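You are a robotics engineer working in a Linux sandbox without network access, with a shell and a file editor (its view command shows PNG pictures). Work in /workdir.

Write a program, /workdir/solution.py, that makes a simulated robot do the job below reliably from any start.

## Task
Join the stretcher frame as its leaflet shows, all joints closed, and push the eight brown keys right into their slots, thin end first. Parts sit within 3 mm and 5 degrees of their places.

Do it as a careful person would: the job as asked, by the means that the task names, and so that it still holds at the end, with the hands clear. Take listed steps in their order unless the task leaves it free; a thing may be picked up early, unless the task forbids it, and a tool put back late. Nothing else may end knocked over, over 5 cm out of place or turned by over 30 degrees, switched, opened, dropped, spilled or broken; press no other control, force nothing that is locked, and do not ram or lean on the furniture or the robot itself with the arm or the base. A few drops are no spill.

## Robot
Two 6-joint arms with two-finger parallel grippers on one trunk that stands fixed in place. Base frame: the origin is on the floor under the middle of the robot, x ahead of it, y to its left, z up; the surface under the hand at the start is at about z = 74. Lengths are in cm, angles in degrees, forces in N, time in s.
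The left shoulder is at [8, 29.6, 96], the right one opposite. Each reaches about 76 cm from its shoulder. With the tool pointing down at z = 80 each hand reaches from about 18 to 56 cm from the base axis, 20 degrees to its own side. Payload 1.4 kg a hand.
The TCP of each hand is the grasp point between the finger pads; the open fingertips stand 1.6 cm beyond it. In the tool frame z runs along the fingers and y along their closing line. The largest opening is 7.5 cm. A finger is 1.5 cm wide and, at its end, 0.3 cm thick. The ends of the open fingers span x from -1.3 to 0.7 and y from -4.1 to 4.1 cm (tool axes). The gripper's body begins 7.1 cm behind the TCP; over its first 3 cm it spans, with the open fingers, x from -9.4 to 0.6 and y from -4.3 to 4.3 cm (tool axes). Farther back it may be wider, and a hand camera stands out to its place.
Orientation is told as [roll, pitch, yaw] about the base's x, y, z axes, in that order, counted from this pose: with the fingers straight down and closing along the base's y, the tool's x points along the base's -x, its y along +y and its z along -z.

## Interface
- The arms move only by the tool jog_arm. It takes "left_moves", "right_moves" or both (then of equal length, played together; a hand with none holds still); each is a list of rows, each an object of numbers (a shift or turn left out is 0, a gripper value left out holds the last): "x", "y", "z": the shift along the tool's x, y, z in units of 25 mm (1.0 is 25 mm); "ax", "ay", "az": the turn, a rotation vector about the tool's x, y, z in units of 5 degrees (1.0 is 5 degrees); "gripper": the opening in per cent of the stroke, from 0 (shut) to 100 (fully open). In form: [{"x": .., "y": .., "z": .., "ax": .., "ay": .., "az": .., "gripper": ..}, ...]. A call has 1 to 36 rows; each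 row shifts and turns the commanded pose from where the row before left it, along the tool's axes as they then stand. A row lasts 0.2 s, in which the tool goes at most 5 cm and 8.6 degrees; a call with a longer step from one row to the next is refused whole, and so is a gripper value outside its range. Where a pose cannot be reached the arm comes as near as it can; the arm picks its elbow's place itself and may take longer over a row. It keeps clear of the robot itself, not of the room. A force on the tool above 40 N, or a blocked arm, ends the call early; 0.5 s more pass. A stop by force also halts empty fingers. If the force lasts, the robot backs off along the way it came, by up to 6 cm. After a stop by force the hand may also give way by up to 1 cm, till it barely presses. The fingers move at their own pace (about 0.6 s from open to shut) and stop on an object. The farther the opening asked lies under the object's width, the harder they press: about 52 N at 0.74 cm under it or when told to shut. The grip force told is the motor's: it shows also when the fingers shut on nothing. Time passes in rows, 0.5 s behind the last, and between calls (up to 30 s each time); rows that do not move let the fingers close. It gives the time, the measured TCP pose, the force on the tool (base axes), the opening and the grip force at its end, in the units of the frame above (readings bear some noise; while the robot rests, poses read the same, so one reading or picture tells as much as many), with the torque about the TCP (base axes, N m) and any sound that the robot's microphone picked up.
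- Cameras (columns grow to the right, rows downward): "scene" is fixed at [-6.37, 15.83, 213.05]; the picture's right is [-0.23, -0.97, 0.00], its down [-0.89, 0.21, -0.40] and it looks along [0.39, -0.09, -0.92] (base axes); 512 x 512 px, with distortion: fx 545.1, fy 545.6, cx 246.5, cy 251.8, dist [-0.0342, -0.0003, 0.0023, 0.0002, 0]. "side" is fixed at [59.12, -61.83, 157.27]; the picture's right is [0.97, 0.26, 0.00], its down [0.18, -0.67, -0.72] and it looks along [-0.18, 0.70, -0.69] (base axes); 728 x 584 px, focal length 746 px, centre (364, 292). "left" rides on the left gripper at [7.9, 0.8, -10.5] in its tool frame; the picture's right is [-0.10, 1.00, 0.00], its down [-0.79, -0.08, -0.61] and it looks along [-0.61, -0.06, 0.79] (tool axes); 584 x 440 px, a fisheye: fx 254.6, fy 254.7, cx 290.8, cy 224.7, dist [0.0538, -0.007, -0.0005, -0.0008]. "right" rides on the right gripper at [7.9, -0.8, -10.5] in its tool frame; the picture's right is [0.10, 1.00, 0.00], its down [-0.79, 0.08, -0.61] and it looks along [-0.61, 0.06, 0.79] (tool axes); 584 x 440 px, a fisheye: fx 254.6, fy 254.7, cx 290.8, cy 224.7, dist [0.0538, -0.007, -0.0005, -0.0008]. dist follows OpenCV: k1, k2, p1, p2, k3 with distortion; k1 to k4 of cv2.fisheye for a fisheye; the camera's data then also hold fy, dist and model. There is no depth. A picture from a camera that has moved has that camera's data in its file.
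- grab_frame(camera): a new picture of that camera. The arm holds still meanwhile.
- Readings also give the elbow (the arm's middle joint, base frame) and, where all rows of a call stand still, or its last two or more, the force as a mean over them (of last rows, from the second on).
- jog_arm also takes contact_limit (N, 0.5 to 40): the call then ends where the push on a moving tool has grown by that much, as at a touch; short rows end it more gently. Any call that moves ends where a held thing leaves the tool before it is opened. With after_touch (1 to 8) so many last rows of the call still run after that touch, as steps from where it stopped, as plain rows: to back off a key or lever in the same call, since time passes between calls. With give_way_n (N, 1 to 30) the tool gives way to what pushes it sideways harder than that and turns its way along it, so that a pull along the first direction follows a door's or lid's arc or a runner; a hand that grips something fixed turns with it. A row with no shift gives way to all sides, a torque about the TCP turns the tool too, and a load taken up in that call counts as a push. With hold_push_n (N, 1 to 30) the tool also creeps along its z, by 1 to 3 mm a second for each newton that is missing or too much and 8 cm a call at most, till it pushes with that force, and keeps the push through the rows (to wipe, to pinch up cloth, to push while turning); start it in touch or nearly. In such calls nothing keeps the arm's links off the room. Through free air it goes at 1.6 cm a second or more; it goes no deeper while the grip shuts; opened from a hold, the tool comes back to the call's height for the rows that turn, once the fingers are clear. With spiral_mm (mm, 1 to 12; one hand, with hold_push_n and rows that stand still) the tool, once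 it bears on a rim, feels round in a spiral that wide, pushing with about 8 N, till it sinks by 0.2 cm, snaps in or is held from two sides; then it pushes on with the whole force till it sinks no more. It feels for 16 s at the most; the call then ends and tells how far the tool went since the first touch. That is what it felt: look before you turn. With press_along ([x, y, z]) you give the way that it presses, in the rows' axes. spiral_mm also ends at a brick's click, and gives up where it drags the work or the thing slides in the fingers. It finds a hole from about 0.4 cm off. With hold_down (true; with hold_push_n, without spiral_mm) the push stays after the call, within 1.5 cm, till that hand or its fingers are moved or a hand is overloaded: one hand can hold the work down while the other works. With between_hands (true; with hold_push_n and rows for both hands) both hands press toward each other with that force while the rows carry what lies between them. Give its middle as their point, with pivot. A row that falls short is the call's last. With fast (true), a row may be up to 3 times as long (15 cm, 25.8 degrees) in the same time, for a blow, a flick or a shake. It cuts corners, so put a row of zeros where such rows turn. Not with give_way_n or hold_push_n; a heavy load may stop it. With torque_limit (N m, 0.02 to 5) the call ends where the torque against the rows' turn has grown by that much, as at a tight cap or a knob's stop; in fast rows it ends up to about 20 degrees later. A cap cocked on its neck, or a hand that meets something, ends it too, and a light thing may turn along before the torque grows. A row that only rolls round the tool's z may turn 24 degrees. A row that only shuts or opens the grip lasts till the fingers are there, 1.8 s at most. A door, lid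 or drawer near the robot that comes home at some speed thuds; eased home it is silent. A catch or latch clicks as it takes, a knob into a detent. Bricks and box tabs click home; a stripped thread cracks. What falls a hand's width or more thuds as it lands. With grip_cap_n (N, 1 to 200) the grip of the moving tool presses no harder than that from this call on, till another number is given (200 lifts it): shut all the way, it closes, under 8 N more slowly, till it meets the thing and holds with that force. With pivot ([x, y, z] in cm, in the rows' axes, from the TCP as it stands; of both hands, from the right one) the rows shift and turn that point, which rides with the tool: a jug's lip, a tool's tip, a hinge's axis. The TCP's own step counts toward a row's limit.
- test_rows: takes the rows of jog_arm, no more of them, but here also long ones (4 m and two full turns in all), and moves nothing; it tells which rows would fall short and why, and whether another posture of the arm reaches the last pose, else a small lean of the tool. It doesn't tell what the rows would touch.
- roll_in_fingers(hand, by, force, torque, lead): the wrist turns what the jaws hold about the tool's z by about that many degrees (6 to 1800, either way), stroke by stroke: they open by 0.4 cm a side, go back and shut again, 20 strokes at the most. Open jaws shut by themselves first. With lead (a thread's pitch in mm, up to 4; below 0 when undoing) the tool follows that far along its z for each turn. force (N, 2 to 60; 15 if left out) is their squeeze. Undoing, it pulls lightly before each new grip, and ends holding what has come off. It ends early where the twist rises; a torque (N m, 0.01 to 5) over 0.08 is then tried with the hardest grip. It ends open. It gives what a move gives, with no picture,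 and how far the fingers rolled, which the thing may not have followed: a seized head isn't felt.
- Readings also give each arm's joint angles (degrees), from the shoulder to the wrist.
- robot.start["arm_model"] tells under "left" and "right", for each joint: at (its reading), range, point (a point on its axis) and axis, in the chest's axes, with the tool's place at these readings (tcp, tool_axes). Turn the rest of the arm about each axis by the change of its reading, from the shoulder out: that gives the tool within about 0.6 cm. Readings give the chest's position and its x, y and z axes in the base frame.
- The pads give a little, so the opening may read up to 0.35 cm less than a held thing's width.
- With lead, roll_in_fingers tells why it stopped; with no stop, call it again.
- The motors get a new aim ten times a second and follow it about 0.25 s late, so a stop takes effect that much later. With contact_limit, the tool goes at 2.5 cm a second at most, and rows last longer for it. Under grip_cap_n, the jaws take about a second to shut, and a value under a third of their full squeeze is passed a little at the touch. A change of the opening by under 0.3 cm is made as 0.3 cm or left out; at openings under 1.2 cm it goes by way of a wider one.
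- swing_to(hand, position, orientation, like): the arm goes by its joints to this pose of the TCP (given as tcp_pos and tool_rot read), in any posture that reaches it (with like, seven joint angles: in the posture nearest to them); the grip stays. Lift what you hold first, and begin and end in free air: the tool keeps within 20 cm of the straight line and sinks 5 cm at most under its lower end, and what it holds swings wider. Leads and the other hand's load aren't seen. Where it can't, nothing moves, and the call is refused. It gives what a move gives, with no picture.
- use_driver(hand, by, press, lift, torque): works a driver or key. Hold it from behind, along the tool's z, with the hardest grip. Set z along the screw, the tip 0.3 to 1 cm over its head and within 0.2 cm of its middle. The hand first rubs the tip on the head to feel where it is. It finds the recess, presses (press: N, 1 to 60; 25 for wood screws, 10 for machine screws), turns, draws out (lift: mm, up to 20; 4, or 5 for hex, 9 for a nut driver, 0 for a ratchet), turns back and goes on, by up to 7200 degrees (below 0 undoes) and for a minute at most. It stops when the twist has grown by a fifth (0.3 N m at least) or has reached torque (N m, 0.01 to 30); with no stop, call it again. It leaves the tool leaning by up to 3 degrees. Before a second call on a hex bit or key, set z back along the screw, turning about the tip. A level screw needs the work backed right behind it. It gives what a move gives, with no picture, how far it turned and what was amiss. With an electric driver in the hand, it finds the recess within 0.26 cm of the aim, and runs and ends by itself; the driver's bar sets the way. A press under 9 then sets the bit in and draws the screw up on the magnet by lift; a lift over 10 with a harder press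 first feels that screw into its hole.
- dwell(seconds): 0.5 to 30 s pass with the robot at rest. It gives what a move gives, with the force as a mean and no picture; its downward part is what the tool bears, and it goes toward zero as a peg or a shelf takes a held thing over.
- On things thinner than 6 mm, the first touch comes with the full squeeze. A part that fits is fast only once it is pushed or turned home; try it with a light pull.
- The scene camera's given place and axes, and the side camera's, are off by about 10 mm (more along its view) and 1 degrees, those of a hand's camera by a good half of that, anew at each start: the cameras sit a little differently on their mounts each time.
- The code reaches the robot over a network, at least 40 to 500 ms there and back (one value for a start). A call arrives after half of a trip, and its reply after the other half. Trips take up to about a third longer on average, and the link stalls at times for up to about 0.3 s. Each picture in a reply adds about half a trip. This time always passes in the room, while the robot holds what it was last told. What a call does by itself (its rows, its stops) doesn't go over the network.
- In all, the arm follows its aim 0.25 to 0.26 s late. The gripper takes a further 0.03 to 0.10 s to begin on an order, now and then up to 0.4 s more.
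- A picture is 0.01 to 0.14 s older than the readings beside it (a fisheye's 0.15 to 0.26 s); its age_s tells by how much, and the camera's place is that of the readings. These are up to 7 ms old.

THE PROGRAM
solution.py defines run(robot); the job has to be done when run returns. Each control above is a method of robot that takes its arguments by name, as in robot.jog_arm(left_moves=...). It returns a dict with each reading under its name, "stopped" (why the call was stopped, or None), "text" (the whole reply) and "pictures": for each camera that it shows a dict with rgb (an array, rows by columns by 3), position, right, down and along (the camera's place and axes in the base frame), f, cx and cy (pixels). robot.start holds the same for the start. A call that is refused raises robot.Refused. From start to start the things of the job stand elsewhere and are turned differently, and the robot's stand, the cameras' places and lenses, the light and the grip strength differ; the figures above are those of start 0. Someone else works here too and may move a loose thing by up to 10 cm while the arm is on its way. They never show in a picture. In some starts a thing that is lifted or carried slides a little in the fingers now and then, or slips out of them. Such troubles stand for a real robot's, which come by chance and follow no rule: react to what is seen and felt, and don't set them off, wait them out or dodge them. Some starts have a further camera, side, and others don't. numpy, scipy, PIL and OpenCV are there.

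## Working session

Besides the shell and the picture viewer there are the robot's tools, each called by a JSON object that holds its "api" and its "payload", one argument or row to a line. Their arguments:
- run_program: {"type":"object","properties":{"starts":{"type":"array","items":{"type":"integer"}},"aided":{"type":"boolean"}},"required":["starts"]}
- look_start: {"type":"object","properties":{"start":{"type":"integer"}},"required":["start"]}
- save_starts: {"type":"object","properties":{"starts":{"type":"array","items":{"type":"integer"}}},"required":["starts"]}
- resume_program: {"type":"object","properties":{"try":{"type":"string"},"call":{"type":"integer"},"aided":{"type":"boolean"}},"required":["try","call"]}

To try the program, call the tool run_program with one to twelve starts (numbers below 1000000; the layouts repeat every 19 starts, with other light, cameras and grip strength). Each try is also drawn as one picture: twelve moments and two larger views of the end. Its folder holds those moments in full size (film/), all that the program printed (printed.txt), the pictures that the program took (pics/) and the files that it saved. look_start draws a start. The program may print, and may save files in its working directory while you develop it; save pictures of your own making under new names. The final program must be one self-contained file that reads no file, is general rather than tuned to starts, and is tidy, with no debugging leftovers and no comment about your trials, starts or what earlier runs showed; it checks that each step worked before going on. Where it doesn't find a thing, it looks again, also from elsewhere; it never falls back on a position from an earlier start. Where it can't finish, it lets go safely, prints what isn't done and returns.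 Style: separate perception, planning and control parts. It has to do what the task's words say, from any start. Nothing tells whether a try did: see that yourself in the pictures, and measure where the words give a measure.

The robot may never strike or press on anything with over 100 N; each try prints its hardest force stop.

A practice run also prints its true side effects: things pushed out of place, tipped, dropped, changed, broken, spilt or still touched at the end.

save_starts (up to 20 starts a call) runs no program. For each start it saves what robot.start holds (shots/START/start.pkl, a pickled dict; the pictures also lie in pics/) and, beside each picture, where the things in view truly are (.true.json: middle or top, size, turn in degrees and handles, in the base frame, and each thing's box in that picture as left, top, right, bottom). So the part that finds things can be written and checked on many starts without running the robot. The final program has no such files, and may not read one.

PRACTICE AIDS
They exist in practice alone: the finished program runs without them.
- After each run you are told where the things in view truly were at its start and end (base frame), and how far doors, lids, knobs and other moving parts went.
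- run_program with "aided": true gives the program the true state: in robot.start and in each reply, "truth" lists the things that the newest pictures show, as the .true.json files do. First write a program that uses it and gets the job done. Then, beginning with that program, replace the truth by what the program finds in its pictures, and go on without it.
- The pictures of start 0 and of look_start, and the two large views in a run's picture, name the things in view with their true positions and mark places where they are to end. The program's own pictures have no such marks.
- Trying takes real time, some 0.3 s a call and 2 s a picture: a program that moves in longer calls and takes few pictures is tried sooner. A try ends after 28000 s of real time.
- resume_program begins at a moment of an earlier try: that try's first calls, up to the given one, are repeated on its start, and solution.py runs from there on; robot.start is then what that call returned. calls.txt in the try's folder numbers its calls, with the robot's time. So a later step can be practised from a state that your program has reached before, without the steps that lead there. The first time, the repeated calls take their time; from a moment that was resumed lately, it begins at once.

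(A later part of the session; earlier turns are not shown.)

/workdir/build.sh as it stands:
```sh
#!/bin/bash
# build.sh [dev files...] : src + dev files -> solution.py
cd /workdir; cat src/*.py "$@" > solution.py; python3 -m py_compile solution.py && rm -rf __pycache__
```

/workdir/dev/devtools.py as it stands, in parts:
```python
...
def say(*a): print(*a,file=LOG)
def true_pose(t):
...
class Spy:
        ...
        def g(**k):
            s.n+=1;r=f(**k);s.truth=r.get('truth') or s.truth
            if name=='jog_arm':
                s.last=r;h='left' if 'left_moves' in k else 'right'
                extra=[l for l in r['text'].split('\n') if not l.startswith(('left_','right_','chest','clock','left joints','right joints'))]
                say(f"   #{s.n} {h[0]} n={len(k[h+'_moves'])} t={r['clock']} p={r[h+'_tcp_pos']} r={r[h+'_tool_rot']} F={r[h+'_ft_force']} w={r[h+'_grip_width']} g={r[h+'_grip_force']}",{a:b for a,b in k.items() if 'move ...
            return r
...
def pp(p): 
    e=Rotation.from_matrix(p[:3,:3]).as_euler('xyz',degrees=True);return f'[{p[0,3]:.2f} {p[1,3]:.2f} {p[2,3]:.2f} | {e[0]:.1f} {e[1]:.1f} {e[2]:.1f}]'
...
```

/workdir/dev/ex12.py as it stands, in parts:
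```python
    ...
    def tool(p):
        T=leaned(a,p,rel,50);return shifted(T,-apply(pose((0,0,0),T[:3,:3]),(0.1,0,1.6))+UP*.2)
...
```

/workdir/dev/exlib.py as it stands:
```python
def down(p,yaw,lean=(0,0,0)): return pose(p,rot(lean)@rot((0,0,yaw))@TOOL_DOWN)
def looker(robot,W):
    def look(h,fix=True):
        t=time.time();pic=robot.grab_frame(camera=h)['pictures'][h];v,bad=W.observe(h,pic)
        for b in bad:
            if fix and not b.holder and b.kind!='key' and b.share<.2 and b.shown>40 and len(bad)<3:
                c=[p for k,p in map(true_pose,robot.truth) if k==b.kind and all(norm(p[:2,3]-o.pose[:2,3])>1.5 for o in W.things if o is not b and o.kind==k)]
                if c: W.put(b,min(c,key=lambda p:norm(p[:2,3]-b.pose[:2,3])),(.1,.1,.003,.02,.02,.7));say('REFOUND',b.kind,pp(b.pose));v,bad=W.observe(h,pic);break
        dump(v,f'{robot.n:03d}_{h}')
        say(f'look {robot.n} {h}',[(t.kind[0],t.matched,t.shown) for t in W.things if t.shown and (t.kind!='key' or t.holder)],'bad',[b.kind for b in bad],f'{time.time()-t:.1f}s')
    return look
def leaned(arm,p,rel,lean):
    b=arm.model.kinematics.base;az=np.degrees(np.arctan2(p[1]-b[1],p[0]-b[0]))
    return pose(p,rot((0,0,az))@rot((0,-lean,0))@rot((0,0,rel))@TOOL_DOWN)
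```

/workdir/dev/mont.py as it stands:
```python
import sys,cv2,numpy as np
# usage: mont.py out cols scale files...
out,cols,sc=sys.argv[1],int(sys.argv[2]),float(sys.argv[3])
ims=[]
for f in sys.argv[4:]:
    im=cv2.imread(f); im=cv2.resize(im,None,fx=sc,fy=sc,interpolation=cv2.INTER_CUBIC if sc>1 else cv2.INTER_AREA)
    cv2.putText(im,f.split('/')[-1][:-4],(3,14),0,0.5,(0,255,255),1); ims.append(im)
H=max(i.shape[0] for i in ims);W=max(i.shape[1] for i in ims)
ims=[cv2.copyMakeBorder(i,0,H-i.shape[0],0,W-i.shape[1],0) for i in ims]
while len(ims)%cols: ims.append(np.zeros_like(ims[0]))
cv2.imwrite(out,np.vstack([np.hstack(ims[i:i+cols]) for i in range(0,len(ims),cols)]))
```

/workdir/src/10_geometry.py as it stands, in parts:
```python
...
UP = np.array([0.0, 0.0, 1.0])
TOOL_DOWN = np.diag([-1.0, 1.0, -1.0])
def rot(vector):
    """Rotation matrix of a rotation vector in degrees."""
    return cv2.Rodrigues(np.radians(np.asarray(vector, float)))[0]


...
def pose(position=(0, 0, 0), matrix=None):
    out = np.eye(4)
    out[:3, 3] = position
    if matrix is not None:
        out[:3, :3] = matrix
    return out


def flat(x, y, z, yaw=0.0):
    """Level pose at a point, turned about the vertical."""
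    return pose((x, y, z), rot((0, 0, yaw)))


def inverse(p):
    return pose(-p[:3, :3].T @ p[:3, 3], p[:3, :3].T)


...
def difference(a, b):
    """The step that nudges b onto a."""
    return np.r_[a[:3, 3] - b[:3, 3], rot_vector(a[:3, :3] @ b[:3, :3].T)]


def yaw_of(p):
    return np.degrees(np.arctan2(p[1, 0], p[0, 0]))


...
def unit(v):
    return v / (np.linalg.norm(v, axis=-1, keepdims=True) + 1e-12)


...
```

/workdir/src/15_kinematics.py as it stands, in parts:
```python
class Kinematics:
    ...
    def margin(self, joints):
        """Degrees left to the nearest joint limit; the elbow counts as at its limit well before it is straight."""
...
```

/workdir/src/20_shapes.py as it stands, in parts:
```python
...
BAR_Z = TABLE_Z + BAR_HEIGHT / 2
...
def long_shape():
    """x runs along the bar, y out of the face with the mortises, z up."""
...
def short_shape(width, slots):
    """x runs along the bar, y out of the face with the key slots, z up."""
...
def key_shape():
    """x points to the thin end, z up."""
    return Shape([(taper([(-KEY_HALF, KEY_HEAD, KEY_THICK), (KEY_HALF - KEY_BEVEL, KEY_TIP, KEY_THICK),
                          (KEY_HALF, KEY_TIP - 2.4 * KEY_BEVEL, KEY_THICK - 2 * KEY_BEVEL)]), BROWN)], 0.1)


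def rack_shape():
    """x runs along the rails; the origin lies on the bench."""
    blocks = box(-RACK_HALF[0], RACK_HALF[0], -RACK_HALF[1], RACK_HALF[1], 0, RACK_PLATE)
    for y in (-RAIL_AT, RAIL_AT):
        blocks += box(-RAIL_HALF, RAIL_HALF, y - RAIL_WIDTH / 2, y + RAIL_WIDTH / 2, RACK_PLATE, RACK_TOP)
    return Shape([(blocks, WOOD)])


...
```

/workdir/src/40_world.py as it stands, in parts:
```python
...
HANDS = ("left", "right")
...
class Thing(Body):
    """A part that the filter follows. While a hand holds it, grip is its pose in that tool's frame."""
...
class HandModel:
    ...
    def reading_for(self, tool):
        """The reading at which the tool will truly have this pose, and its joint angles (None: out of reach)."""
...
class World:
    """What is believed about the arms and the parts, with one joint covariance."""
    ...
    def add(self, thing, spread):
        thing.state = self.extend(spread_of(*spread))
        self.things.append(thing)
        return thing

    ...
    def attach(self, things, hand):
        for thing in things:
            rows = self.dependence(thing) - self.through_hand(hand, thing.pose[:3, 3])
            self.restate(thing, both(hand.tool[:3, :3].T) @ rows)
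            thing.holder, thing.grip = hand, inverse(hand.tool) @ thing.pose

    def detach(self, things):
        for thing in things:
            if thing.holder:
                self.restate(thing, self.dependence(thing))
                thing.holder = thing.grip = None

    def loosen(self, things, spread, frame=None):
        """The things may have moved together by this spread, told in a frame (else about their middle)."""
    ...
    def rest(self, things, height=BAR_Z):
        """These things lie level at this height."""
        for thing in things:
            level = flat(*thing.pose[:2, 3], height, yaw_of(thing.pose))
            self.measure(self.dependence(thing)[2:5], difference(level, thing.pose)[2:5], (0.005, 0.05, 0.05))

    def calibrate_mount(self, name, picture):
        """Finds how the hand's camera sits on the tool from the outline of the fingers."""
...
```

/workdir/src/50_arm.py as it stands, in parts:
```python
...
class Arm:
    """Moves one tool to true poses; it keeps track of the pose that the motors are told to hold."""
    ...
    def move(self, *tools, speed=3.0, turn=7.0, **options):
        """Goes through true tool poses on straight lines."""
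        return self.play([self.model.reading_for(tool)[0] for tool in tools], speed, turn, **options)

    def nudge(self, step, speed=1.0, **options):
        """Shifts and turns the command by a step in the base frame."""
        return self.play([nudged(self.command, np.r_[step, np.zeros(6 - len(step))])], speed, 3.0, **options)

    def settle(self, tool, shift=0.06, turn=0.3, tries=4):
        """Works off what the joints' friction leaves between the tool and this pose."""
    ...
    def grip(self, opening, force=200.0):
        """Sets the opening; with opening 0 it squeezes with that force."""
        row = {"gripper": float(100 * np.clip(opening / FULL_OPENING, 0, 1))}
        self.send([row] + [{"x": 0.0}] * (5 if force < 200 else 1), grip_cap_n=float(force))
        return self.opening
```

```bash
cd /workdir && for s in 1 16; do tail -32 runs/016_start$s/log.txt | cut -c1-200; echo; done; python3 dev/mont.py pics/m.png 2 1 runs/016_start1/pics/*scene.png runs/016_start16/pics/*scene.png; ls runs/016_start1/pics | head -30
```

```text
   #2 r n=7 t=6.2 p=[17.96, -52.01, 96.92] r=[-0.1, 0.1, -0.4] F=[1.0, -0.3, -0.5] w=7.51 g=0.0  
   #4 l n=14 t=9.8 p=[45.75, 41.51, 91.56] r=[0.0, -0.3, 16.0] F=[2.4, 0.9, -0.4] w=7.51 g=0.2  
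look 5 left [('l', 130, 130), ('l', 186, 186), ('s', 78, 79), ('s', 108, 114), ('b', 127, 161)] bad [] 1.3s
   #6 l n=12 t=13.2 p=[55.21, 44.14, 87.67] r=[-14.2, -10.4, 75.6] F=[2.7, 0.1, 0.6] w=7.51 g=0.0  
look 7 left [('l', 41, 41), ('s', 77, 82), ('s', 127, 129), ('b', 153, 165)] bad [] 1.8s
   #8 l n=21 t=18.3 p=[60.87, 46.04, 86.18] r=[30.4, -13.6, -48.5] F=[-1.8, 0.1, 0.1] w=7.51 g=0.2  
look 9 left [('l', 102, 102), ('s', 159, 166), ('s', 9, 18), ('b', 168, 171)] bad ['short', 'key'] 1.2s
   #10 l n=12 t=21.7 p=[67.04, 47.65, 84.7] r=[3.5, -43.7, 12.9] F=[-4.4, -1.6, -0.1] w=7.51 g=0.2  
look 11 left [('l', 27, 27), ('s', 168, 174), ('s', 4, 4)] bad [] 1.6s
   #12 l n=2 t=23.4 p=[66.94, 47.69, 84.62] r=[3.2, -43.5, 13.3] F=[-0.5, 0.3, -0.1] w=0.0 g=40.1 {'grip_cap_n': 200.0} 
   #13 l n=16 t=27.2 p=[73.01, 49.67, 82.77] r=[-53.2, -2.2, 105.8] F=[1.7, 0.8, 0.0] w=0.0 g=39.6  
look 14 left [('s', 201, 211), ('s', 17, 20)] bad [] 1.0s
   #15 l n=5 t=29.1 p=[73.24, 49.6, 80.79] r=[-53.3, -2.2, 105.7] F=[0.9, -0.2, 0.1] w=0.0 g=40.2  
   #16 l n=1 t=30.0 p=[73.15, 49.68, 80.63] r=[-53.2, -2.1, 105.8] F=[0.4, 0.1, 0.0] w=0.0 g=39.5  
look 17 left [('s', 175, 196)] bad [] 0.8s
[73.79 50.91 75.70 | 0.0 0.0 -97.2] [([73.8, 50.9, 75.7], -7.0, [3.2, 18.0, 3.4]), ([49.1, 55.6, 75.7], 87.0, [3.2, 18.0, 3.4])] [-20.5   72.85  50.85   3.1   87.48  85.5 ]
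   #18 l n=2 t=31.3 p=[73.08, 49.7, 80.42] r=[-53.1, -2.1, 105.8] F=[-0.9, 0.2, 1.4] w=0.0 g=40.2  
   #19 l n=2 t=32.3 p=[73.01, 49.65, 79.94] r=[-53.1, -2.1, 105.8] F=[-1.3, -0.8, 0.4] w=0.0 g=39.6  
   #20 l n=2 t=33.3 p=[73.13, 49.68, 79.83] r=[-53.4, -2.2, 105.8] F=[0.2, -0.7, 0.8] w=0.0 g=39.6  
   #21 l n=2 t=34.3 p=[73.27, 49.67, 79.81] r=[-53.8, -2.1, 105.8] F=[-2.4, -1.1, 1.5] w=0.0 g=40.0  
   #22 l n=2 t=35.4 p=[73.41, 49.76, 79.77] r=[-54.4, -2.1, 105.9] F=[-2.5, -1.1, 1.7] w=0.0 g=39.7  
[([73.8, 50.9, 75.7], -7.0, [3.2, 18.0, 3.4]), ([49.1, 55.6, 75.7], 87.0, [3.2, 18.0, 3.4])]
   #24 l n=5 t=37.2 p=[72.11, 49.97, 79.85] r=[-55.2, -1.9, 106.1] F=[1.9, 0.9, 1.0] w=0.0 g=40.7  
[([73.8, 50.9, 75.7], -7.0, [3.2, 18.0, 3.4]), ([49.1, 55.6, 75.7], 87.0, [3.2, 18.0, 3.4])]
   #26 l n=5 t=39.0 p=[70.67, 50.22, 79.82] r=[-55.2, -1.7, 106.4] F=[2.5, 0.5, 2.4] w=0.0 g=40.6  
[([73.8, 50.9, 75.7], -7.0, [3.2, 18.0, 3.4]), ([49.1, 55.6, 75.7], 87.0, [3.2, 18.0, 3.4])]
   #28 l n=5 t=40.8 p=[68.48, 50.24, 78.68] r=[-52.8, -2.0, 106.3] F=[2.7, 1.6, -0.5] w=0.0 g=39.9  
[([73.8, 50.9, 75.7], -7.0, [3.2, 18.0, 3.4]), ([49.1, 55.6, 75.7], 87.0, [3.2, 18.0, 3.4])]
   #30 l n=5 t=42.6 p=[67.02, 50.38, 78.68] r=[-52.7, -2.0, 106.3] F=[2.0, 0.6, -0.3] w=0.0 g=40.5  
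[([73.8, 50.9, 75.7], -7.0, [3.2, 18.0, 3.4]), ([49.1, 55.6, 75.7], 87.0, [3.2, 18.0, 3.4])]
   #32 l n=6 t=44.6 p=[67.15, 50.4, 81.86] r=[-53.5, -2.1, 106.3] F=[1.4, 0.8, -1.7] w=0.0 g=39.8  
[([73.8, 50.9, 75.7], -7.0, [3.2, 18.0, 3.4]), ([49.1, 55.6, 75.7], 87.0, [3.2, 18.0, 3.4])]

   #1 l n=22 t=5.2 p=[17.77, 52.08, 97.03] r=[0.2, 0.2, 0.1] F=[-0.4, -0.6, -1.2] w=7.5 g=0.1  
   #2 r n=11 t=8.3 p=[17.87, -52.01, 96.92] r=[-0.2, 0.1, -0.3] F=[-1.1, 1.5, -1.1] w=7.5 g=0.0  
   #4 l n=15 t=12.6 p=[41.15, 27.52, 91.43] r=[0.0, -0.5, -3.8] F=[-2.6, -0.2, -0.1] w=7.5 g=0.1  
look 5 left [('l', 43, 43), ('l', 166, 207), ('s', 103, 110), ('s', 91, 93), ('b', 36, 38)] bad ['key'] 1.4s
   #6 l n=12 t=16.6 p=[50.92, 26.5, 87.52] r=[-15.1, -10.0, 55.8] F=[1.2, -0.6, 0.6] w=7.5 g=0.0  
look 7 left [('l', 154, 154), ('s', 182, 184), ('b', 99, 99)] bad [] 1.7s
   #8 l n=21 t=22.2 p=[56.77, 26.2, 85.91] r=[30.3, -14.9, -68.8] F=[2.5, -0.2, -1.1] w=7.5 g=0.1  
look 9 left [('l', 103, 103), ('l', 66, 69), ('s', 138, 155), ('b', 79, 84)] bad [] 1.2s
   #10 l n=12 t=26.0 p=[63.2, 25.73, 84.68] r=[2.4, -44.2, -6.7] F=[2.9, 0.1, 0.0] w=7.5 g=0.2  
look 11 left [('l', 234, 235), ('s', 150, 165), ('b', 144, 148)] bad [] 1.0s
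   #12 l n=2 t=28.3 p=[63.19, 25.72, 84.64] r=[2.4, -44.1, -6.6] F=[-1.0, 0.0, -0.5] w=0.0 g=45.4 {'grip_cap_n': 200.0} 
   #13 l n=16 t=32.3 p=[69.6, 25.62, 83.1] r=[-54.0, -2.0, 85.3] F=[-1.2, -0.2, -0.6] w=0.0 g=45.7  
look 14 left [('l', 51, 52), ('s', 10, 13), ('b', 229, 241)] bad [] 1.0s
   #15 l n=5 t=34.7 p=[69.47, 25.58, 80.85] r=[-54.0, -2.0, 85.4] F=[-0.5, -0.1, 0.8] w=0.0 g=44.9  
look 16 left [('l', 54, 54), ('s', 8, 8), ('b', 232, 248)] bad [] 1.3s
[71.71 24.35 75.70 | 0.0 -0.0 -19.5] [([71.7, 24.3, 75.7], -109.0, [2.6, 18.0, 3.4])] [ -0.8   57.39  83.18 -14.52  86.81  85.21]
   #17 l n=2 t=36.5 p=[69.4, 25.52, 80.45] r=[-53.9, -2.0, 85.4] F=[-0.2, -0.1, 0.4] w=0.0 g=45.3  
   #18 l n=2 t=37.7 p=[69.4, 25.55, 80.0] r=[-53.7, -1.9, 85.4] F=[-2.0, -0.2, 2.0] w=0.0 g=45.4  
   #19 l n=2 t=38.9 p=[69.5, 25.59, 79.98] r=[-54.1, -2.0, 85.4] F=[-0.1, 0.3, 1.1] w=0.0 g=45.5  
   #20 l n=2 t=40.2 p=[69.79, 25.55, 79.97] r=[-55.1, -2.0, 85.4] F=[-1.8, -0.8, 1.5] w=0.0 g=45.5  
   #21 l n=2 t=41.4 p=[69.89, 25.6, 79.91] r=[-55.6, -2.0, 85.5] F=[-0.9, -0.2, 1.9] w=0.0 g=45.0  
[([71.8, 24.3, 75.7], -109.0, [2.6, 18.0, 3.4])]
   #23 l n=6 t=43.9 p=[69.51, 24.27, 79.98] r=[-56.4, -1.8, 85.5] F=[1.4, 0.5, 1.1] w=0.0 g=45.6  
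[([71.7, 24.3, 75.7], -109.0, [2.6, 18.0, 3.4])]
   #25 l n=6 t=46.4 p=[68.97, 22.69, 80.0] r=[-56.4, -1.7, 85.3] F=[2.1, 0.4, 1.8] w=0.0 g=45.4  
[([71.7, 24.3, 75.7], -109.0, [2.6, 18.0, 3.4])]
   #27 l n=6 t=48.9 p=[67.99, 21.32, 79.13] r=[-54.5, -2.1, 85.1] F=[2.2, 0.3, -1.2] w=0.0 g=45.3  
[([71.8, 24.3, 75.7], -109.0, [2.6, 18.0, 3.4])]
   #29 l n=6 t=51.4 p=[67.26, 20.05, 78.82] r=[-53.7, -2.0, 85.1] F=[1.8, 0.1, -0.8] w=0.0 g=45.1  
[([71.8, 24.3, 75.7], -109.0, [2.6, 18.0, 3.4])]
   #31 l n=6 t=53.9 p=[67.43, 19.97, 82.01] r=[-54.3, -2.0, 85.2] F=[0.6, -0.7, -1.2] w=0.0 g=44.6  
[([71.8, 24.3, 75.7], -109.0, [2.6, 18.0, 3.4])]

000_left.json
000_left.png
000_right.json
000_right.png
000_scene.json
000_scene.png
000_side.json
000_side.png
004_scene.json
004_scene.png
006_left.json
006_left.png
009_left.json
009_left.png
012_left.json
012_left.png
014_left.json
014_left.png
018_left.json
018_left.png
022_left.json
022_left.png
029_left.json
029_left.png
031_left.json
031_left.png
033_left.json
033_left.png
036_left.json
036_left.png
```

```bash
cd /workdir && cat > dev/ex13.py <<'EOF'
def skewed(part,b,s,a,o,width,rel):
    side=np.sign((part.pose[:3,3]-b)@part.pose[:3,1])
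    ar=np.radians(a);t=np.array([np.sin(ar),-np.cos(ar)]);c=np.array([np.cos(ar),np.sin(ar)])
    E=np.array([width/2,1.7]);tip=E@t+o;P=np.array([-width/2,(-width/2*t[0]-tip)/-t[1]])
    q=(E@c+P@c)/2*c+(tip-1.6)*t
    G=pose((s,side*q[0],q[1]),rot((side*a,0,0))@rot((0,0,rel))@TOOL_DOWN)
    return G,(E-P)@c
def run(robot):
    robot=Spy(robot);robot.truth=robot.start['truth'];W=World(robot.start);A={h:Arm(robot,W,h) for h in HANDS};L,R=A['left'],A['right'];look=looker(robot,W)
    SH=dict(long=long_shape(),short=short_shape(3.2,1),brace=short_shape(2.6,0),key=key_shape(),rack=rack_shape())
    for h in HANDS: say(W.calibrate_mount(h,robot.start['pictures'][h]))
    L.move(down((18,52,97),0));R.move(down((18,-52,97),0))
    robot.grab_frame(camera='scene')
    for t in robot.truth:
        k,p=true_pose(t)
        if k: W.add(Thing(k,SH[k],p),(.1,.1,.003,.02,.02,.5))
    far=max((t for t in W.things if t.kind in('long','short')),key=lambda t:t.pose[0,3])
    name={'long':'stamped stretcher bar','short':'short stretcher bar','brace':'cross brace'}[far.kind]
    def tr(): return [(t['centre'],t['yaw'],t['size']) for t in robot.truth if t['name']==name][:1]
    h='left';a=A[h];b=a.model.kinematics.base
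    p=far.pose[:3,3];out=unit((p-b)*(1,1,0))
    for r,z,rel,ln in((25,16,0,0),(20,12,60,15),(14,10,-60,30),(8,8,0,40)): a.move(leaned(a,p-out*r+UP*z,rel,ln));look(h)
    for ang,o in (((20,.8),(30,.7),(36,.4)) if far.kind=='long' else ((37,.35),(37,.35))):
        s=0 if far.kind=='long' else 4*np.sign((b-far.pose[:3,3])@far.pose[:3,0])
        c=[skewed(far,b,s,ang,o,3.2,rel) for rel in (0,180)]
        G,w=max(c,key=lambda g:a.model.kinematics.margin(a.model.reading_for(far.pose@g[0])[1])+ (0))
        say('ANG',ang,w,a.model.reading_for(far.pose@G)[1])
        a.grip(w+.7);a.move(far.pose@G@pose((0,0,-4))@pose()+np.outer((0,0,2,0),(0,0,0,1)));look(h);T=far.pose@G@pose((0,0,-2.5));a.move(T,speed=1);a.settle(T,.1,1);look(h)
        a.move(far.pose@G,speed=.7);a.settle(far.pose@G,.1,1,2);say('err',difference(a.tool,far.pose@G))
        a.grip(0,15);W.attach([far],a.model);W.loosen([far],(.1,.2,.1,6,1,1),far.pose);look(h,False);say(pp(far.pose),tr())
        a.nudge(UP*2);W.loosen([far],(.1,.1,.1,4,2,1),far.pose);look(h,False);say(pp(far.pose),tr())
        a.grip(0);W.loosen([far],(.1,.1,.1,4,2,1),far.pose);look(h,False);say(pp(far.pose),tr())
        a.nudge(-out*(1 if far.kind=='long' else 3));robot.dwell(seconds=5);W.loosen([far],(.1,.1,.1,4,2,1),far.pose);look(h,False);say(pp(far.pose),tr())
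        T=flat(*far.pose[:2,3],BAR_Z+.1,yaw_of(far.pose))@inverse(far.grip);a.move(T,speed=.7);a.grip(w+.7);W.detach([far]);W.loosen([far],(.2,.3,.3,5,2,1),far.pose);W.rest([far])
        a.move(a.tool@pose((0,0,-4)));look(h);say(pp(far.pose),tr())
EOF
./build.sh dev/devtools.py dev/exlib.py dev/ex13.py
```

```text
(no output)
```

{"api": "run_program", "payload": {
  "starts": [1,23],
  "aided": true
}}

```text
start 1: the program ran to its end; ended at 84 s after 53 calls; force stops 6, the hardest at 46 N; side effects: none; picture: runs/017_start1/film.png
truly, at the start (base frame, cm): stamped stretcher bar middle [67.3, 9.3, 75.7], turned 89.0 degrees; long stretcher bar middle [45.0, 16.0, 75.7], turned 68.0 degrees; short stretcher bar middle [73.8, 50.9, 75.7], turned -7.0 degrees; short stretcher bar middle [49.1, 55.6, 75.7], turned 87.0 degrees; cross brace middle [50.2, 43.2, 75.7], turned 89.0 degrees; canvas key middle [39.6, -10.9, 75.9], turned 180.0 degrees; canvas key middle [39.6, -18.9, 75.9], turned 180.0 degrees; canvas key middle [44.8, -10.9, 75.9], turned 180.0 degrees; canvas key middle [44.8, -18.9, 75.9], turned 180.0 degrees; canvas key middle [50.0, -10.9, 75.9], turned 180.0 degrees; canvas key middle [50.0, -18.9, 75.9], turned 180.0 degrees; canvas key middle [55.2, -10.9, 75.9], turned 180.0 degrees; canvas key middle [55.2, -18.9, 75.9], turned 180.0 degrees; paint box middle [53.8, -42.0, 75.3], turned -90.0 degrees; yellow small tube middle [54.4, -48.5, 75.4], turned 90.0 degrees; green small tube middle [54.4, -35.4, 75.4], turned -90.0 degrees
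truly, at the end (base frame, cm): stamped stretcher bar middle [67.3, 9.3, 75.7], turned 89.0 degrees; long stretcher bar middle [45.0, 16.0, 75.7], turned 68.0 degrees; short stretcher bar middle [78.1, 48.1, 75.7], turned -7.0 degrees; short stretcher bar middle [49.1, 55.6, 75.7], turned 87.0 degrees; cross brace middle [50.2, 43.2, 75.7], turned 89.0 degrees; canvas key middle [39.6, -10.9, 75.9], turned 180.0 degrees; canvas key middle [39.6, -18.9, 75.9], turned 180.0 degrees; canvas key middle [44.8, -10.9, 75.9], turned 180.0 degrees; canvas key middle [44.8, -18.9, 75.9], turned 180.0 degrees; canvas key middle [50.0, -10.9, 75.9], turned 180.0 degrees; canvas key middle [50.0, -18.9, 75.9], turned 180.0 degrees; canvas key middle [55.2, -10.9, 75.9], turned 180.0 degrees; canvas key middle [55.2, -18.9, 75.9], turned 180.0 degrees; sky painting middle [64.0, 69.0, 81.3], turned -90.0 degrees; canvas holder middle [64.0, 69.0, 75.5], turned -90.0 degrees; dipper cup middle [47.0, 61.5, 75.7], turned 90.0 degrees

start 23: the program ran to its end; ended at 116 s after 82 calls; force stops 0; side effects: none; picture: runs/017_start23/film.png
truly, at the start (base frame, cm): stamped stretcher bar middle [62.2, 9.4, 75.7], turned -90.0 degrees; long stretcher bar middle [30.7, 12.2, 75.7], turned 89.0 degrees; short stretcher bar middle [38.9, 43.3, 75.7], turned -110.0 degrees; short stretcher bar middle [59.8, 43.6, 75.7], turned 18.0 degrees; cross brace middle [45.5, 16.7, 75.7], turned -25.0 degrees; canvas key middle [38.3, -7.8, 75.9], turned -175.0 degrees; canvas key middle [39.0, -15.8, 75.9], turned -175.0 degrees; canvas key middle [43.5, -7.4, 75.9], turned -175.0 degrees; canvas key middle [44.1, -15.4, 75.9], turned -175.0 degrees; canvas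 key middle [48.7, -7.0, 75.9], turned -175.0 degrees; canvas key middle [49.3, -15.0, 75.9], turned -175.0 degrees; canvas key middle [53.9, -6.6, 75.9], turned -175.0 degrees; canvas key middle [54.5, -14.5, 75.9], turned -175.0 degrees; paint box middle [48.8, -42.0, 75.3], turned -90.0 degrees; yellow small tube middle [49.4, -48.6, 75.4], turned 90.0 degrees; green small tube middle [49.4, -35.4, 75.4], turned -90.0 degrees
truly, at the end (base frame, cm): stamped stretcher bar middle [66.5, 10.1, 75.7], turned -91.0 degrees; long stretcher bar middle [30.7, 12.2, 75.7], turned 89.0 degrees; short stretcher bar middle [38.9, 43.3, 75.7], turned -110.0 degrees; short stretcher bar middle [59.8, 43.6, 75.7], turned 18.0 degrees; cross brace middle [45.5, 16.7, 75.7], turned -25.0 degrees; canvas key middle [38.3, -7.8, 75.9], turned -175.0 degrees; canvas key middle [39.0, -15.8, 75.9], turned -175.0 degrees; canvas key middle [43.5, -7.4, 75.9], turned -175.0 degrees; canvas key middle [44.1, -15.4, 75.9], turned -175.0 degrees; canvas key middle [48.7, -7.0, 75.9], turned -175.0 degrees; canvas key middle [49.3, -15.0, 75.9], turned -175.0 degrees; canvas key middle [53.9, -6.6, 75.9], turned -175.0 degrees; canvas key middle [54.5, -14.5, 75.9], turned -175.0 degrees; stretcher leaflet middle [82.8, 6.2, 87.3], turned -88.0 degrees; key rest middle [46.4, -11.6, 74.8], turned -85.0 degrees; yellow small tube middle [49.4, -48.6, 75.4], turned 90.0 degrees
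```

```bash
cd /workdir && for s in 1 23; do tail -n +12 runs/017_start$s/log.txt | cut -c1-210 | head -48; echo; done
```

```text
look 11 left [('l', 53, 53), ('s', 150, 156), ('s', 61, 68), ('b', 28, 30)] bad [] 1.1s
ANG 37 4.270578023635901 [ -13.99   78.64   35.36   27.77   78.45 -108.76]
   #12 l n=2 t=23.4 p=[63.71, 48.0, 83.64] r=[3.3, -38.4, 14.5] F=[1.2, 0.7, -0.1] w=5.0 g=0.0 {'grip_cap_n': 200.0} 
   #13 l n=19 t=27.8 p=[67.61, 47.14, 82.02] r=[35.2, 1.2, -97.1] F=[-4.1, -1.3, 0.3] w=5.0 g=0.0  
REFOUND short [78.10 48.10 75.70 | 0.0 0.0 -97.0]
look 14 left [('l', 28, 29), ('s', 154, 155), ('s', 31, 40), ('b', 106, 109)] bad [] 1.2s
   #15 l n=10 t=30.9 p=[73.39, 44.62, 80.77] r=[37.8, 3.6, -97.3] F=[-7.7, -2.6, 17.2] w=4.99 g=0.0  
   #16 l n=4 t=33.0 p=[72.69, 44.66, 78.57] r=[35.1, 3.6, -97.1] F=[-0.4, -0.2, -1.9] w=5.0 g=0.1  ['left hand out of reach, approached as far as the arm can: row 3 (row 3: the arm is stretched; short by 0.9 cm
REFOUND short [78.10 48.10 75.70 | 0.0 0.0 -97.0]
look 17 left [('s', 4, 178), ('b', 18, 86)] bad ['short', 'brace'] 1.0s
   #18 l n=10 t=34.8 p=[72.35, 44.7, 77.67] r=[34.0, 3.9, -97.0] F=[0.7, 1.1, -1.3] w=5.0 g=0.0  ['left hand out of reach, approached as far as the arm can: row 3 (row 3: the arm is stretched; short by 0.6 cm a
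   #19 l n=8 t=36.1 p=[72.56, 44.74, 77.93] r=[34.5, 4.8, -96.9] F=[-1.5, -0.1, -2.3] w=5.0 g=0.1  ['left hand out of reach, approached as far as the arm can: row 3 (row 3: the arm is stretched; short by 0.7 cm
err [-4.37  0.36 -0.1   2.51  4.83  0.84]
   #20 l n=6 t=40.8 p=[72.87, 44.76, 79.0] r=[36.1, 4.8, -96.9] F=[-2.4, 0.5, 1.0] w=0.0 g=0.0 {'grip_cap_n': 15.0} ['stops so far: 3, the hardest at 46 N']
look 21 left [('l', 3, 8), ('s', 205, 205), ('b', 26, 80)] bad ['long', 'brace'] 1.0s
[78.64 48.10 75.78 | 0.8 0.1 -97.3] [([78.1, 48.1, 75.7], -7.0, [3.2, 18.0, 3.4])]
   #22 l n=4 t=42.5 p=[72.46, 44.71, 80.44] r=[35.2, 4.5, -97.0] F=[-1.4, 0.1, -1.4] w=0.0 g=0.1  ['stops so far: 3, the hardest at 46 N']
look 23 left [('l', 5, 15), ('s', 112, 205), ('b', 34, 81)] bad ['long', 'short', 'brace'] 0.8s
[78.23 48.01 77.14 | -0.1 -0.2 -97.4] [([78.1, 48.1, 75.7], -7.0, [3.2, 18.0, 3.4])]
   #24 l n=2 t=43.8 p=[72.72, 44.7, 80.93] r=[35.9, 4.7, -97.0] F=[-3.2, -0.4, 0.8] w=0.0 g=0.0 {'grip_cap_n': 200.0} ['stops so far: 3, the hardest at 46 N']
look 25 left [('l', 6, 18), ('s', 9, 207), ('b', 34, 80)] bad ['long', 'short', 'brace'] 0.8s
[78.41 48.02 77.47 | 0.3 -0.0 -97.4] [([78.1, 48.1, 75.7], -7.0, [3.2, 18.0, 3.4])]
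   #26 l n=6 t=45.9 p=[69.79, 43.99, 80.63] r=[35.4, 4.6, -97.1] F=[3.5, 2.0, -1.0] w=0.0 g=0.1  ['stops so far: 3, the hardest at 46 N']
look 28 left [('l', 5, 5), ('s', 55, 209), ('b', 116, 120)] bad ['short'] 1.1s
[75.48 47.55 77.19 | -0.0 -0.1 -97.5] [([78.1, 48.1, 75.7], -7.0, [3.2, 18.0, 3.4])]
   #29 l n=3 t=53.1 p=[69.82, 44.16, 79.8] r=[36.2, 4.5, -97.1] F=[2.5, 0.6, 0.8] w=0.0 g=0.1  ['stops so far: 3, the hardest at 46 N']
   #30 l n=2 t=54.5 p=[69.87, 44.11, 79.83] r=[36.3, 4.6, -97.1] F=[-1.7, -0.6, 0.2] w=5.02 g=0.0 {'grip_cap_n': 200.0} ['stops so far: 3, the hardest at 46 N']
   #31 l n=4 t=56.0 p=[67.45, 44.41, 83.63] r=[36.8, 4.2, -97.0] F=[2.8, 0.4, -0.2] w=5.02 g=0.0  ['stops so far: 3, the hardest at 46 N']
REFOUND short [78.10 48.10 75.70 | 0.0 0.0 -97.0]
look 32 left [('l', 42, 42), ('s', 141, 141), ('s', 8, 9), ('b', 135, 135)] bad [] 1.0s
[78.15 48.07 75.70 | 0.0 0.0 -97.5] [([78.1, 48.1, 75.7], -7.0, [3.2, 18.0, 3.4])]
ANG 37 4.270578023635901 None
   #33 l n=2 t=57.5 p=[67.44, 44.42, 83.63] r=[36.8, 4.2, -97.0] F=[2.6, 0.6, 0.0] w=5.02 g=0.1 {'grip_cap_n': 200.0} ['stops so far: 3, the hardest at 46 N']
   #34 l n=5 t=59.1 p=[74.58, 44.92, 85.36] r=[42.0, 3.7, -97.9] F=[-1.3, -0.1, 2.4] w=5.02 g=0.0  ['stops so far: 3, the hardest at 46 N']
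look 35 left [('l', 1, 25), ('s', 1, 191), ('b', 1, 61)] bad ['long', 'short', 'brace'] 0.8s
   #36 l n=7 t=60.6 p=[73.11, 44.6, 80.78] r=[36.7, 1.8, -98.1] F=[-17.9, -2.9, -2.2] w=5.02 g=0.1  ['left hand out of reach, approached as far as the arm can: row 3 (row 3: the arm is stretched; short by 0.6 c
   #37 l n=5 t=61.5 p=[72.87, 44.57, 80.12] r=[36.1, 1.6, -98.1] F=[-4.2, -0.8, 2.4] w=5.02 g=0.1  ['left hand out of reach, approached as far as the arm can: row 2 (row 2: the arm is stretched; short by 0.6 cm
look 38 left [('l', 0, 8), ('s', 0, 191), ('b', 9, 75)] bad ['long', 'short', 'brace'] 0.9s
   #39 l n=10 t=62.5 p=[71.98, 44.41, 78.04] r=[33.7, 0.9, -98.2] F=[3.4, 0.7, 0.0] w=5.02 g=0.1  ['stops so far: 5, the hardest at 46 N', 'stopped in row 1 (left hand): the force on the tool passed its limit a
   #40 l n=8 t=63.8 p=[72.04, 44.61, 77.93] r=[33.7, 1.8, -97.9] F=[-0.2, -0.1, -2.3] w=5.02 g=0.0  ['stops so far: 6, the hardest at 46 N', 'stopped in row 2 (left hand): the force on the tool passed its limit
err [-5.15  0.28 -0.26 -0.39  6.18  0.38]
   #41 l n=6 t=68.5 p=[72.18, 44.52, 78.6] r=[34.9, 1.6, -98.2] F=[2.4, 0.4, -0.3] w=0.0 g=44.1 {'grip_cap_n': 15.0} ['stops so far: 6, the hardest at 46 N']
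look 42 left [('l', 8, 8), ('s', 196, 196), ('b', 79, 91)] bad [] 1.1s
[78.27 48.16 75.76 | 0.6 0.2 -97.4] [([78.1, 48.1, 75.7], -7.0, [3.2, 18.0, 3.4])]
   #43 l n=4 t=70.2 p=[72.17, 44.6, 80.39] r=[35.0, 1.6, -98.1] F=[-0.1, -0.6, -2.6] w=0.0 g=43.6  ['stops so far: 6, the hardest at 46 N']
look 44 left [('l', 13, 13), ('s', 5, 196), ('b', 79, 86)] bad ['short'] 0.9s
[78.13 48.17 77.37 | 0.4 0.1 -97.3] [([78.1, 48.1, 75.7], -7.0, [3.2, 18.0, 3.4])]
   #45 l n=2 t=71.5 p=[72.18, 44.6, 80.41] r=[35.0, 1.6, -98.1] F=[0.6, -0.3, -0.5] w=0.0 g=44.1 {'grip_cap_n': 200.0} ['stops so far: 6, the hardest at 46 N']

look 11 left [('l', 371, 372), ('b', 6, 6)] bad ['key', 'key'] 1.0s
ANG 20 3.696545059335881 [ 19.32  62.23  60.    35.43  97.96 108.64]
   #12 l n=2 t=23.9 p=[54.58, 11.17, 84.71] r=[1.2, -43.5, -20.4] F=[-1.6, 0.4, 0.0] w=4.41 g=0.1 {'grip_cap_n': 200.0} 
   #13 l n=19 t=28.4 p=[60.48, 8.52, 83.97] r=[-23.8, -0.3, 90.5] F=[-2.8, 1.2, 0.0] w=4.41 g=0.1  
look 14 left [('l', 260, 294), ('l', 67, 72), ('s', 9, 12), ('b', 128, 136)] bad [] 1.3s
   #15 l n=7 t=30.8 p=[60.89, 8.39, 80.86] r=[-23.8, -0.2, 90.5] F=[0.7, -0.2, 0.4] w=4.41 g=0.0  
   #16 l n=1 t=31.6 p=[61.14, 8.53, 80.45] r=[-23.6, -0.1, 90.8] F=[-4.1, 1.2, -0.2] w=4.41 g=0.0  
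   #17 l n=1 t=32.5 p=[61.14, 8.46, 80.47] r=[-23.7, -0.1, 90.8] F=[-0.5, 0.2, 0.7] w=4.41 g=0.0  
   #18 l n=1 t=33.5 p=[60.85, 8.49, 80.4] r=[-23.6, 0.0, 90.8] F=[-1.0, 0.5, 0.1] w=4.41 g=0.1  
   #19 l n=1 t=34.3 p=[61.43, 8.2, 81.15] r=[-24.4, 0.4, 90.7] F=[-3.6, 0.6, 0.2] w=4.41 g=0.0  
look 20 left [('l', 244, 260), ('l', 29, 33), ('b', 102, 106)] bad [] 0.9s
   #21 l n=8 t=36.9 p=[61.97, 8.39, 78.44] r=[-24.0, 0.0, 90.7] F=[-3.8, 1.7, 0.8] w=4.41 g=0.1  
   #22 l n=1 t=37.7 p=[61.98, 8.46, 78.27] r=[-23.8, 0.0, 90.8] F=[-1.5, -0.1, 0.0] w=4.41 g=0.1  
err [ 0.01 -0.04  0.03 -0.05 -0.11  0.03]
   #23 l n=6 t=40.3 p=[62.07, 8.41, 78.24] r=[-23.9, 0.1, 90.8] F=[1.3, -1.2, 2.2] w=3.39 g=15.4 {'grip_cap_n': 15.0} 
look 24 left [('l', 188, 198), ('b', 84, 84)] bad [] 1.0s
[62.21 9.40 75.67 | -0.5 0.2 90.2] [([62.2, 9.4, 75.7], -90.0, [40.0, 3.2, 3.4])]
   #25 l n=4 t=42.0 p=[61.56, 8.53, 79.43] r=[-22.5, -0.5, 90.8] F=[0.8, -0.3, -2.9] w=3.39 g=14.8  
look 26 left [('l', 186, 198), ('l', 29, 32), ('s', 3, 5), ('b', 91, 94)] bad [] 0.9s
[61.66 9.59 76.80 | 1.0 -0.2 90.2] [([61.5, 9.6, 76.7], -90.0, [40.0, 3.2, 3.4])]
   #27 l n=2 t=43.4 p=[61.57, 8.53, 79.44] r=[-22.5, -0.4, 90.8] F=[0.0, -0.9, -1.5] w=3.33 g=51.5 {'grip_cap_n': 200.0} 
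look 28 left [('l', 184, 196), ('l', 29, 32), ('b', 93, 94)] bad [] 0.9s
[61.66 9.56 76.81 | 1.1 -0.2 90.2] [([61.5, 9.6, 76.7], -90.0, [40.0, 3.2, 3.4])]
   #29 l n=2 t=44.7 p=[60.6, 9.0, 79.52] r=[-22.2, -0.5, 90.9] F=[3.0, -1.3, -1.7] w=3.33 g=51.6  
look 31 left [('l', 184, 196), ('l', 39, 44), ('b', 106, 111)] bad [] 1.1s
[60.65 9.98 76.92 | 1.4 -0.3 90.3] [([60.5, 10.0, 76.9], -90.0, [40.0, 3.2, 3.4])]
   #32 l n=5 t=52.3 p=[60.25, 8.98, 78.29] r=[-22.9, -0.3, 90.8] F=[0.8, -0.6, 2.4] w=3.33 g=51.2  
   #33 l n=2 t=53.5 p=[60.42, 8.94, 78.32] r=[-23.3, -0.1, 90.8] F=[1.6, -1.1, 0.2] w=4.44 g=0.1 {'grip_cap_n': 200.0} 
   #34 l n=3 t=54.8 p=[58.93, 8.81, 82.05] r=[-23.5, 0.0, 90.4] F=[2.9, -0.1, -0.9] w=4.44 g=0.0  
look 35 left [('l', 264, 290), ('l', 67, 72), ('b', 129, 135)] bad [] 0.9s
[60.39 10.07 75.70 | -0.0 0.0 90.2] [([60.3, 10.0, 75.7], -90.0, [40.0, 3.2, 3.4])]
ANG 30 4.099186911246343 [ 29.76  59.28  70.52  20.07 106.11 -63.51]
   #36 l n=2 t=56.2 p=[58.81, 8.88, 81.96] r=[-23.3, 0.0, 90.6] F=[1.1, 0.0, -1.0] w=4.83 g=0.1 {'grip_cap_n': 200.0} 
   #37 l n=29 t=62.6 p=[57.39, 9.35, 83.55] r=[33.5, -0.6, -88.7] F=[2.3, -2.3, -0.5] w=4.83 g=0.1  
look 38 left [('l', 287, 301), ('l', 70, 76), ('b', 182, 190)] bad [] 1.1s
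   #39 l n=7 t=64.9 p=[58.1, 9.08, 80.58] r=[33.8, -0.8, -88.8] F=[-0.2, -0.1, 0.9] w=4.83 g=0.0  
   #40 l n=1 t=65.8 p=[58.19, 9.17, 80.23] r=[33.9, -0.7, -88.9] F=[0.9, -1.6, -0.2] w=4.83 g=0.0  
   #41 l n=1 t=66.6 p=[58.36, 9.15, 80.26] r=[34.1, -0.7, -89.1] F=[-3.6, 1.7, 0.7] w=4.83 g=0.1  
look 42 left [('l', 271, 280), ('l', 14, 17), ('b', 115, 119)] bad [] 0.9s
   #43 l n=7 t=68.9 p=[59.48, 9.19, 78.33] r=[34.0, -0.6, -88.9] F=[-1.4, 0.5, 0.3] w=4.83 g=0.1  
   #44 l n=1 t=69.8 p=[59.52, 9.23, 78.01] r=[33.8, -0.5, -88.9] F=[-2.3, 1.1, 0.2] w=4.83 g=0.0  
err [-0.08  0.   -0.05  0.1   0.08  0.  ]
   #45 l n=6 t=72.0 p=[59.64, 9.14, 78.31] r=[33.8, -0.4, -88.9] F=[-2.8, 1.8, 3.5] w=3.96 g=11.4 {'grip_cap_n': 15.0} 
look 46 left [('l', 208, 233), ('b', 43, 44)] bad [] 0.9s
[60.56 10.13 75.78 | -4.3 -0.1 90.0] [([60.5, 10.0, 75.8], -90.0, [40.0, 3.2, 3.4])]
   #47 l n=4 t=74.0 p=[59.48, 9.34, 79.7] r=[33.3, -0.4, -88.9] F=[-0.9, 0.7, -0.4] w=2.4 g=0.1  ['stopped in row 4 (left hand): the held thing left the tool; the commanded pose is now the measured one']
look 48 left [('l', 128, 193), ('b', 78, 90)] bad [] 1.0s
[60.48 10.31 77.14 | -2.6 -0.0 89.3] [([61.1, 10.1, 75.7], -90.0, [40.0, 3.2, 3.4])]
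```

```bash
cd /workdir && tail -n +60 runs/017_start23/log.txt | cut -c1-190 | head -48
```

```text
   #49 l n=2 t=75.3 p=[59.67, 9.38, 79.95] r=[33.7, -0.2, -88.8] F=[-1.2, 0.9, -0.3] w=0.0 g=41.4 {'grip_cap_n': 200.0} 
look 50 left [('l', 63, 184), ('b', 83, 88)] bad ['long'] 0.9s
[60.68 10.36 77.39 | -3.0 -0.2 89.3] [([62.7, 10.1, 75.7], -92.0, [40.0, 3.2, 3.4])]
   #51 l n=2 t=76.6 p=[58.51, 9.83, 79.43] r=[32.9, 0.2, -88.9] F=[2.9, -1.4, -1.3] w=0.0 g=41.2  
look 53 left [('l', 9, 190), ('l', 8, 10), ('b', 122, 125)] bad ['long'] 1.0s
[59.53 11.01 76.89 | -2.2 -0.6 89.4] [([62.7, 10.1, 75.7], -92.0, [40.0, 3.2, 3.4])]
   #54 l n=4 t=84.0 p=[58.67, 9.88, 78.57] r=[31.2, -0.2, -89.1] F=[-2.6, 0.1, 0.5] w=0.0 g=40.6  
   #55 l n=2 t=85.4 p=[58.52, 9.95, 78.36] r=[30.7, 0.0, -89.1] F=[0.9, -1.0, -0.4] w=4.8 g=0.1 {'grip_cap_n': 200.0} 
   #56 l n=3 t=86.7 p=[56.6, 10.03, 81.71] r=[30.5, -0.1, -89.5] F=[1.5, 0.2, -0.6] w=4.8 g=0.1  
REFOUND long [63.50 10.20 75.70 | 0.0 0.0 89.0]
look 57 left [('l', 256, 263), ('l', 87, 91), ('b', 211, 219)] bad [] 1.3s
[63.57 10.22 75.70 | -0.0 -0.0 88.4] [([63.5, 10.2, 75.7], -91.0, [40.0, 3.2, 3.4])]
ANG 36 4.246034539201472 [ 28.71  61.51  69.4   12.52 107.11 -67.39]
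   #58 l n=2 t=88.2 p=[56.59, 10.03, 81.71] r=[30.5, -0.1, -89.5] F=[0.9, -0.9, -1.1] w=4.8 g=0.0 {'grip_cap_n': 200.0} 
   #59 l n=3 t=89.4 p=[59.87, 9.29, 83.61] r=[39.4, -1.2, -90.4] F=[-1.7, 0.9, -0.3] w=4.8 g=0.1  
look 60 left [('l', 298, 306), ('l', 6, 6), ('b', 87, 96)] bad [] 0.8s
   #61 l n=7 t=91.8 p=[60.91, 9.49, 80.27] r=[39.6, -0.7, -90.5] F=[-1.7, 0.8, 0.5] w=4.8 g=0.1  
   #62 l n=1 t=92.6 p=[60.98, 9.34, 80.09] r=[39.9, -0.8, -90.6] F=[-1.3, 1.1, 0.8] w=4.8 g=0.1  
   #63 l n=1 t=93.4 p=[61.12, 9.28, 80.33] r=[40.0, -0.8, -90.6] F=[-2.6, 1.9, 0.9] w=4.8 g=0.0  
   #64 l n=1 t=94.2 p=[60.89, 9.4, 80.01] r=[39.6, -0.6, -90.6] F=[0.8, -0.5, 0.5] w=4.8 g=0.1  
   #65 l n=1 t=95.1 p=[60.87, 9.4, 80.05] r=[39.8, -0.4, -90.6] F=[1.1, -1.5, -0.5] w=4.8 g=0.1  
look 66 left [('l', 279, 286), ('b', 11, 11)] bad [] 0.8s
   #67 l n=7 t=97.4 p=[62.52, 9.09, 78.5] r=[40.4, -0.6, -90.3] F=[-3.5, 2.0, 0.7] w=4.8 g=0.0  
   #68 l n=1 t=98.2 p=[62.44, 9.4, 78.17] r=[40.0, -0.6, -90.5] F=[-1.1, -2.5, 4.3] w=4.8 g=0.0  
   #69 l n=1 t=99.0 p=[62.48, 9.47, 78.31] r=[39.9, -0.5, -90.4] F=[-2.1, 0.5, 0.4] w=4.8 g=0.1  
err [-0.02  0.06  0.04  0.07  0.03  0.02]
   #70 l n=6 t=101.2 p=[62.45, 9.44, 78.35] r=[39.8, -0.5, -90.4] F=[-0.2, -1.0, 3.9] w=4.23 g=11.5 {'grip_cap_n': 15.0} 
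look 71 left [('l', 215, 231)] bad [] 0.8s
[63.64 10.25 75.64 | -1.7 -0.1 88.6] [([63.6, 10.2, 75.7], -92.0, [40.0, 3.2, 3.4])]
   #72 l n=4 t=103.0 p=[62.36, 9.48, 79.66] r=[38.9, -0.4, -90.6] F=[-0.4, -0.8, -0.7] w=2.94 g=0.0  ['stopped in row 4 (left hand): the held thing left the tool; the commanded pose is now t
look 73 left [('l', 132, 185)] bad [] 0.8s
[63.33 10.26 76.84 | -2.5 0.3 88.1] [([63.8, 10.2, 75.7], -92.0, [40.0, 3.2, 3.4])]
   #74 l n=2 t=104.3 p=[62.62, 9.4, 80.11] r=[39.6, -0.2, -90.5] F=[-0.7, 0.0, 1.1] w=0.0 g=36.8 {'grip_cap_n': 200.0} 
look 75 left [('l', 2, 197)] bad ['long'] 0.9s
[63.65 10.26 77.28 | -3.2 0.1 88.2] [([66.5, 10.1, 75.7], -91.0, [40.0, 3.2, 3.4])]
   #76 l n=2 t=105.5 p=[61.27, 9.97, 79.34] r=[38.5, 0.3, -90.5] F=[2.0, -1.5, -1.0] w=0.0 g=36.6  
look 78 left [('l', 8, 200), ('b', 12, 12)] bad ['long'] 1.0s
[62.27 10.98 76.52 | -2.1 -0.4 88.3] [([66.5, 10.1, 75.7], -91.0, [40.0, 3.2, 3.4])]
   #79 l n=4 t=113.0 p=[61.45, 9.85, 78.96] r=[37.2, 0.1, -90.7] F=[-2.0, 0.4, 0.8] w=0.0 g=36.9  
   #80 l n=2 t=114.4 p=[61.2, 10.03, 78.61] r=[36.5, 0.2, -90.8] F=[1.4, -0.9, -0.4] w=4.92 g=0.1 {'grip_cap_n': 200.0} 
   #81 l n=3 t=115.6 p=[58.97, 10.05, 81.82] r=[36.4, 0.2, -91.3] F=[1.4, -1.3, -1.4] w=4.92 g=0.1  
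REFOUND long [66.50 10.10 75.70 | 0.0 0.0 89.0]
look 82 left [('l', 254, 262), ('l', 16, 18), ('b', 125, 131)] bad [] 1.0s
[66.60 10.10 75.70 | -0.0 -0.0 88.7] [([66.5, 10.1, 75.7], -91.0, [40.0, 3.2, 3.4])]
```

```bash
cd /workdir && python3 dev/mont.py pics/m.png 2 0.6 runs/017_start1/fit/014_left.jpg runs/017_start1/fit/032_left.jpg runs/017_start23/fit/046_left.jpg runs/017_start23/fit/048_left.jpg
```

```text
(no output)
```

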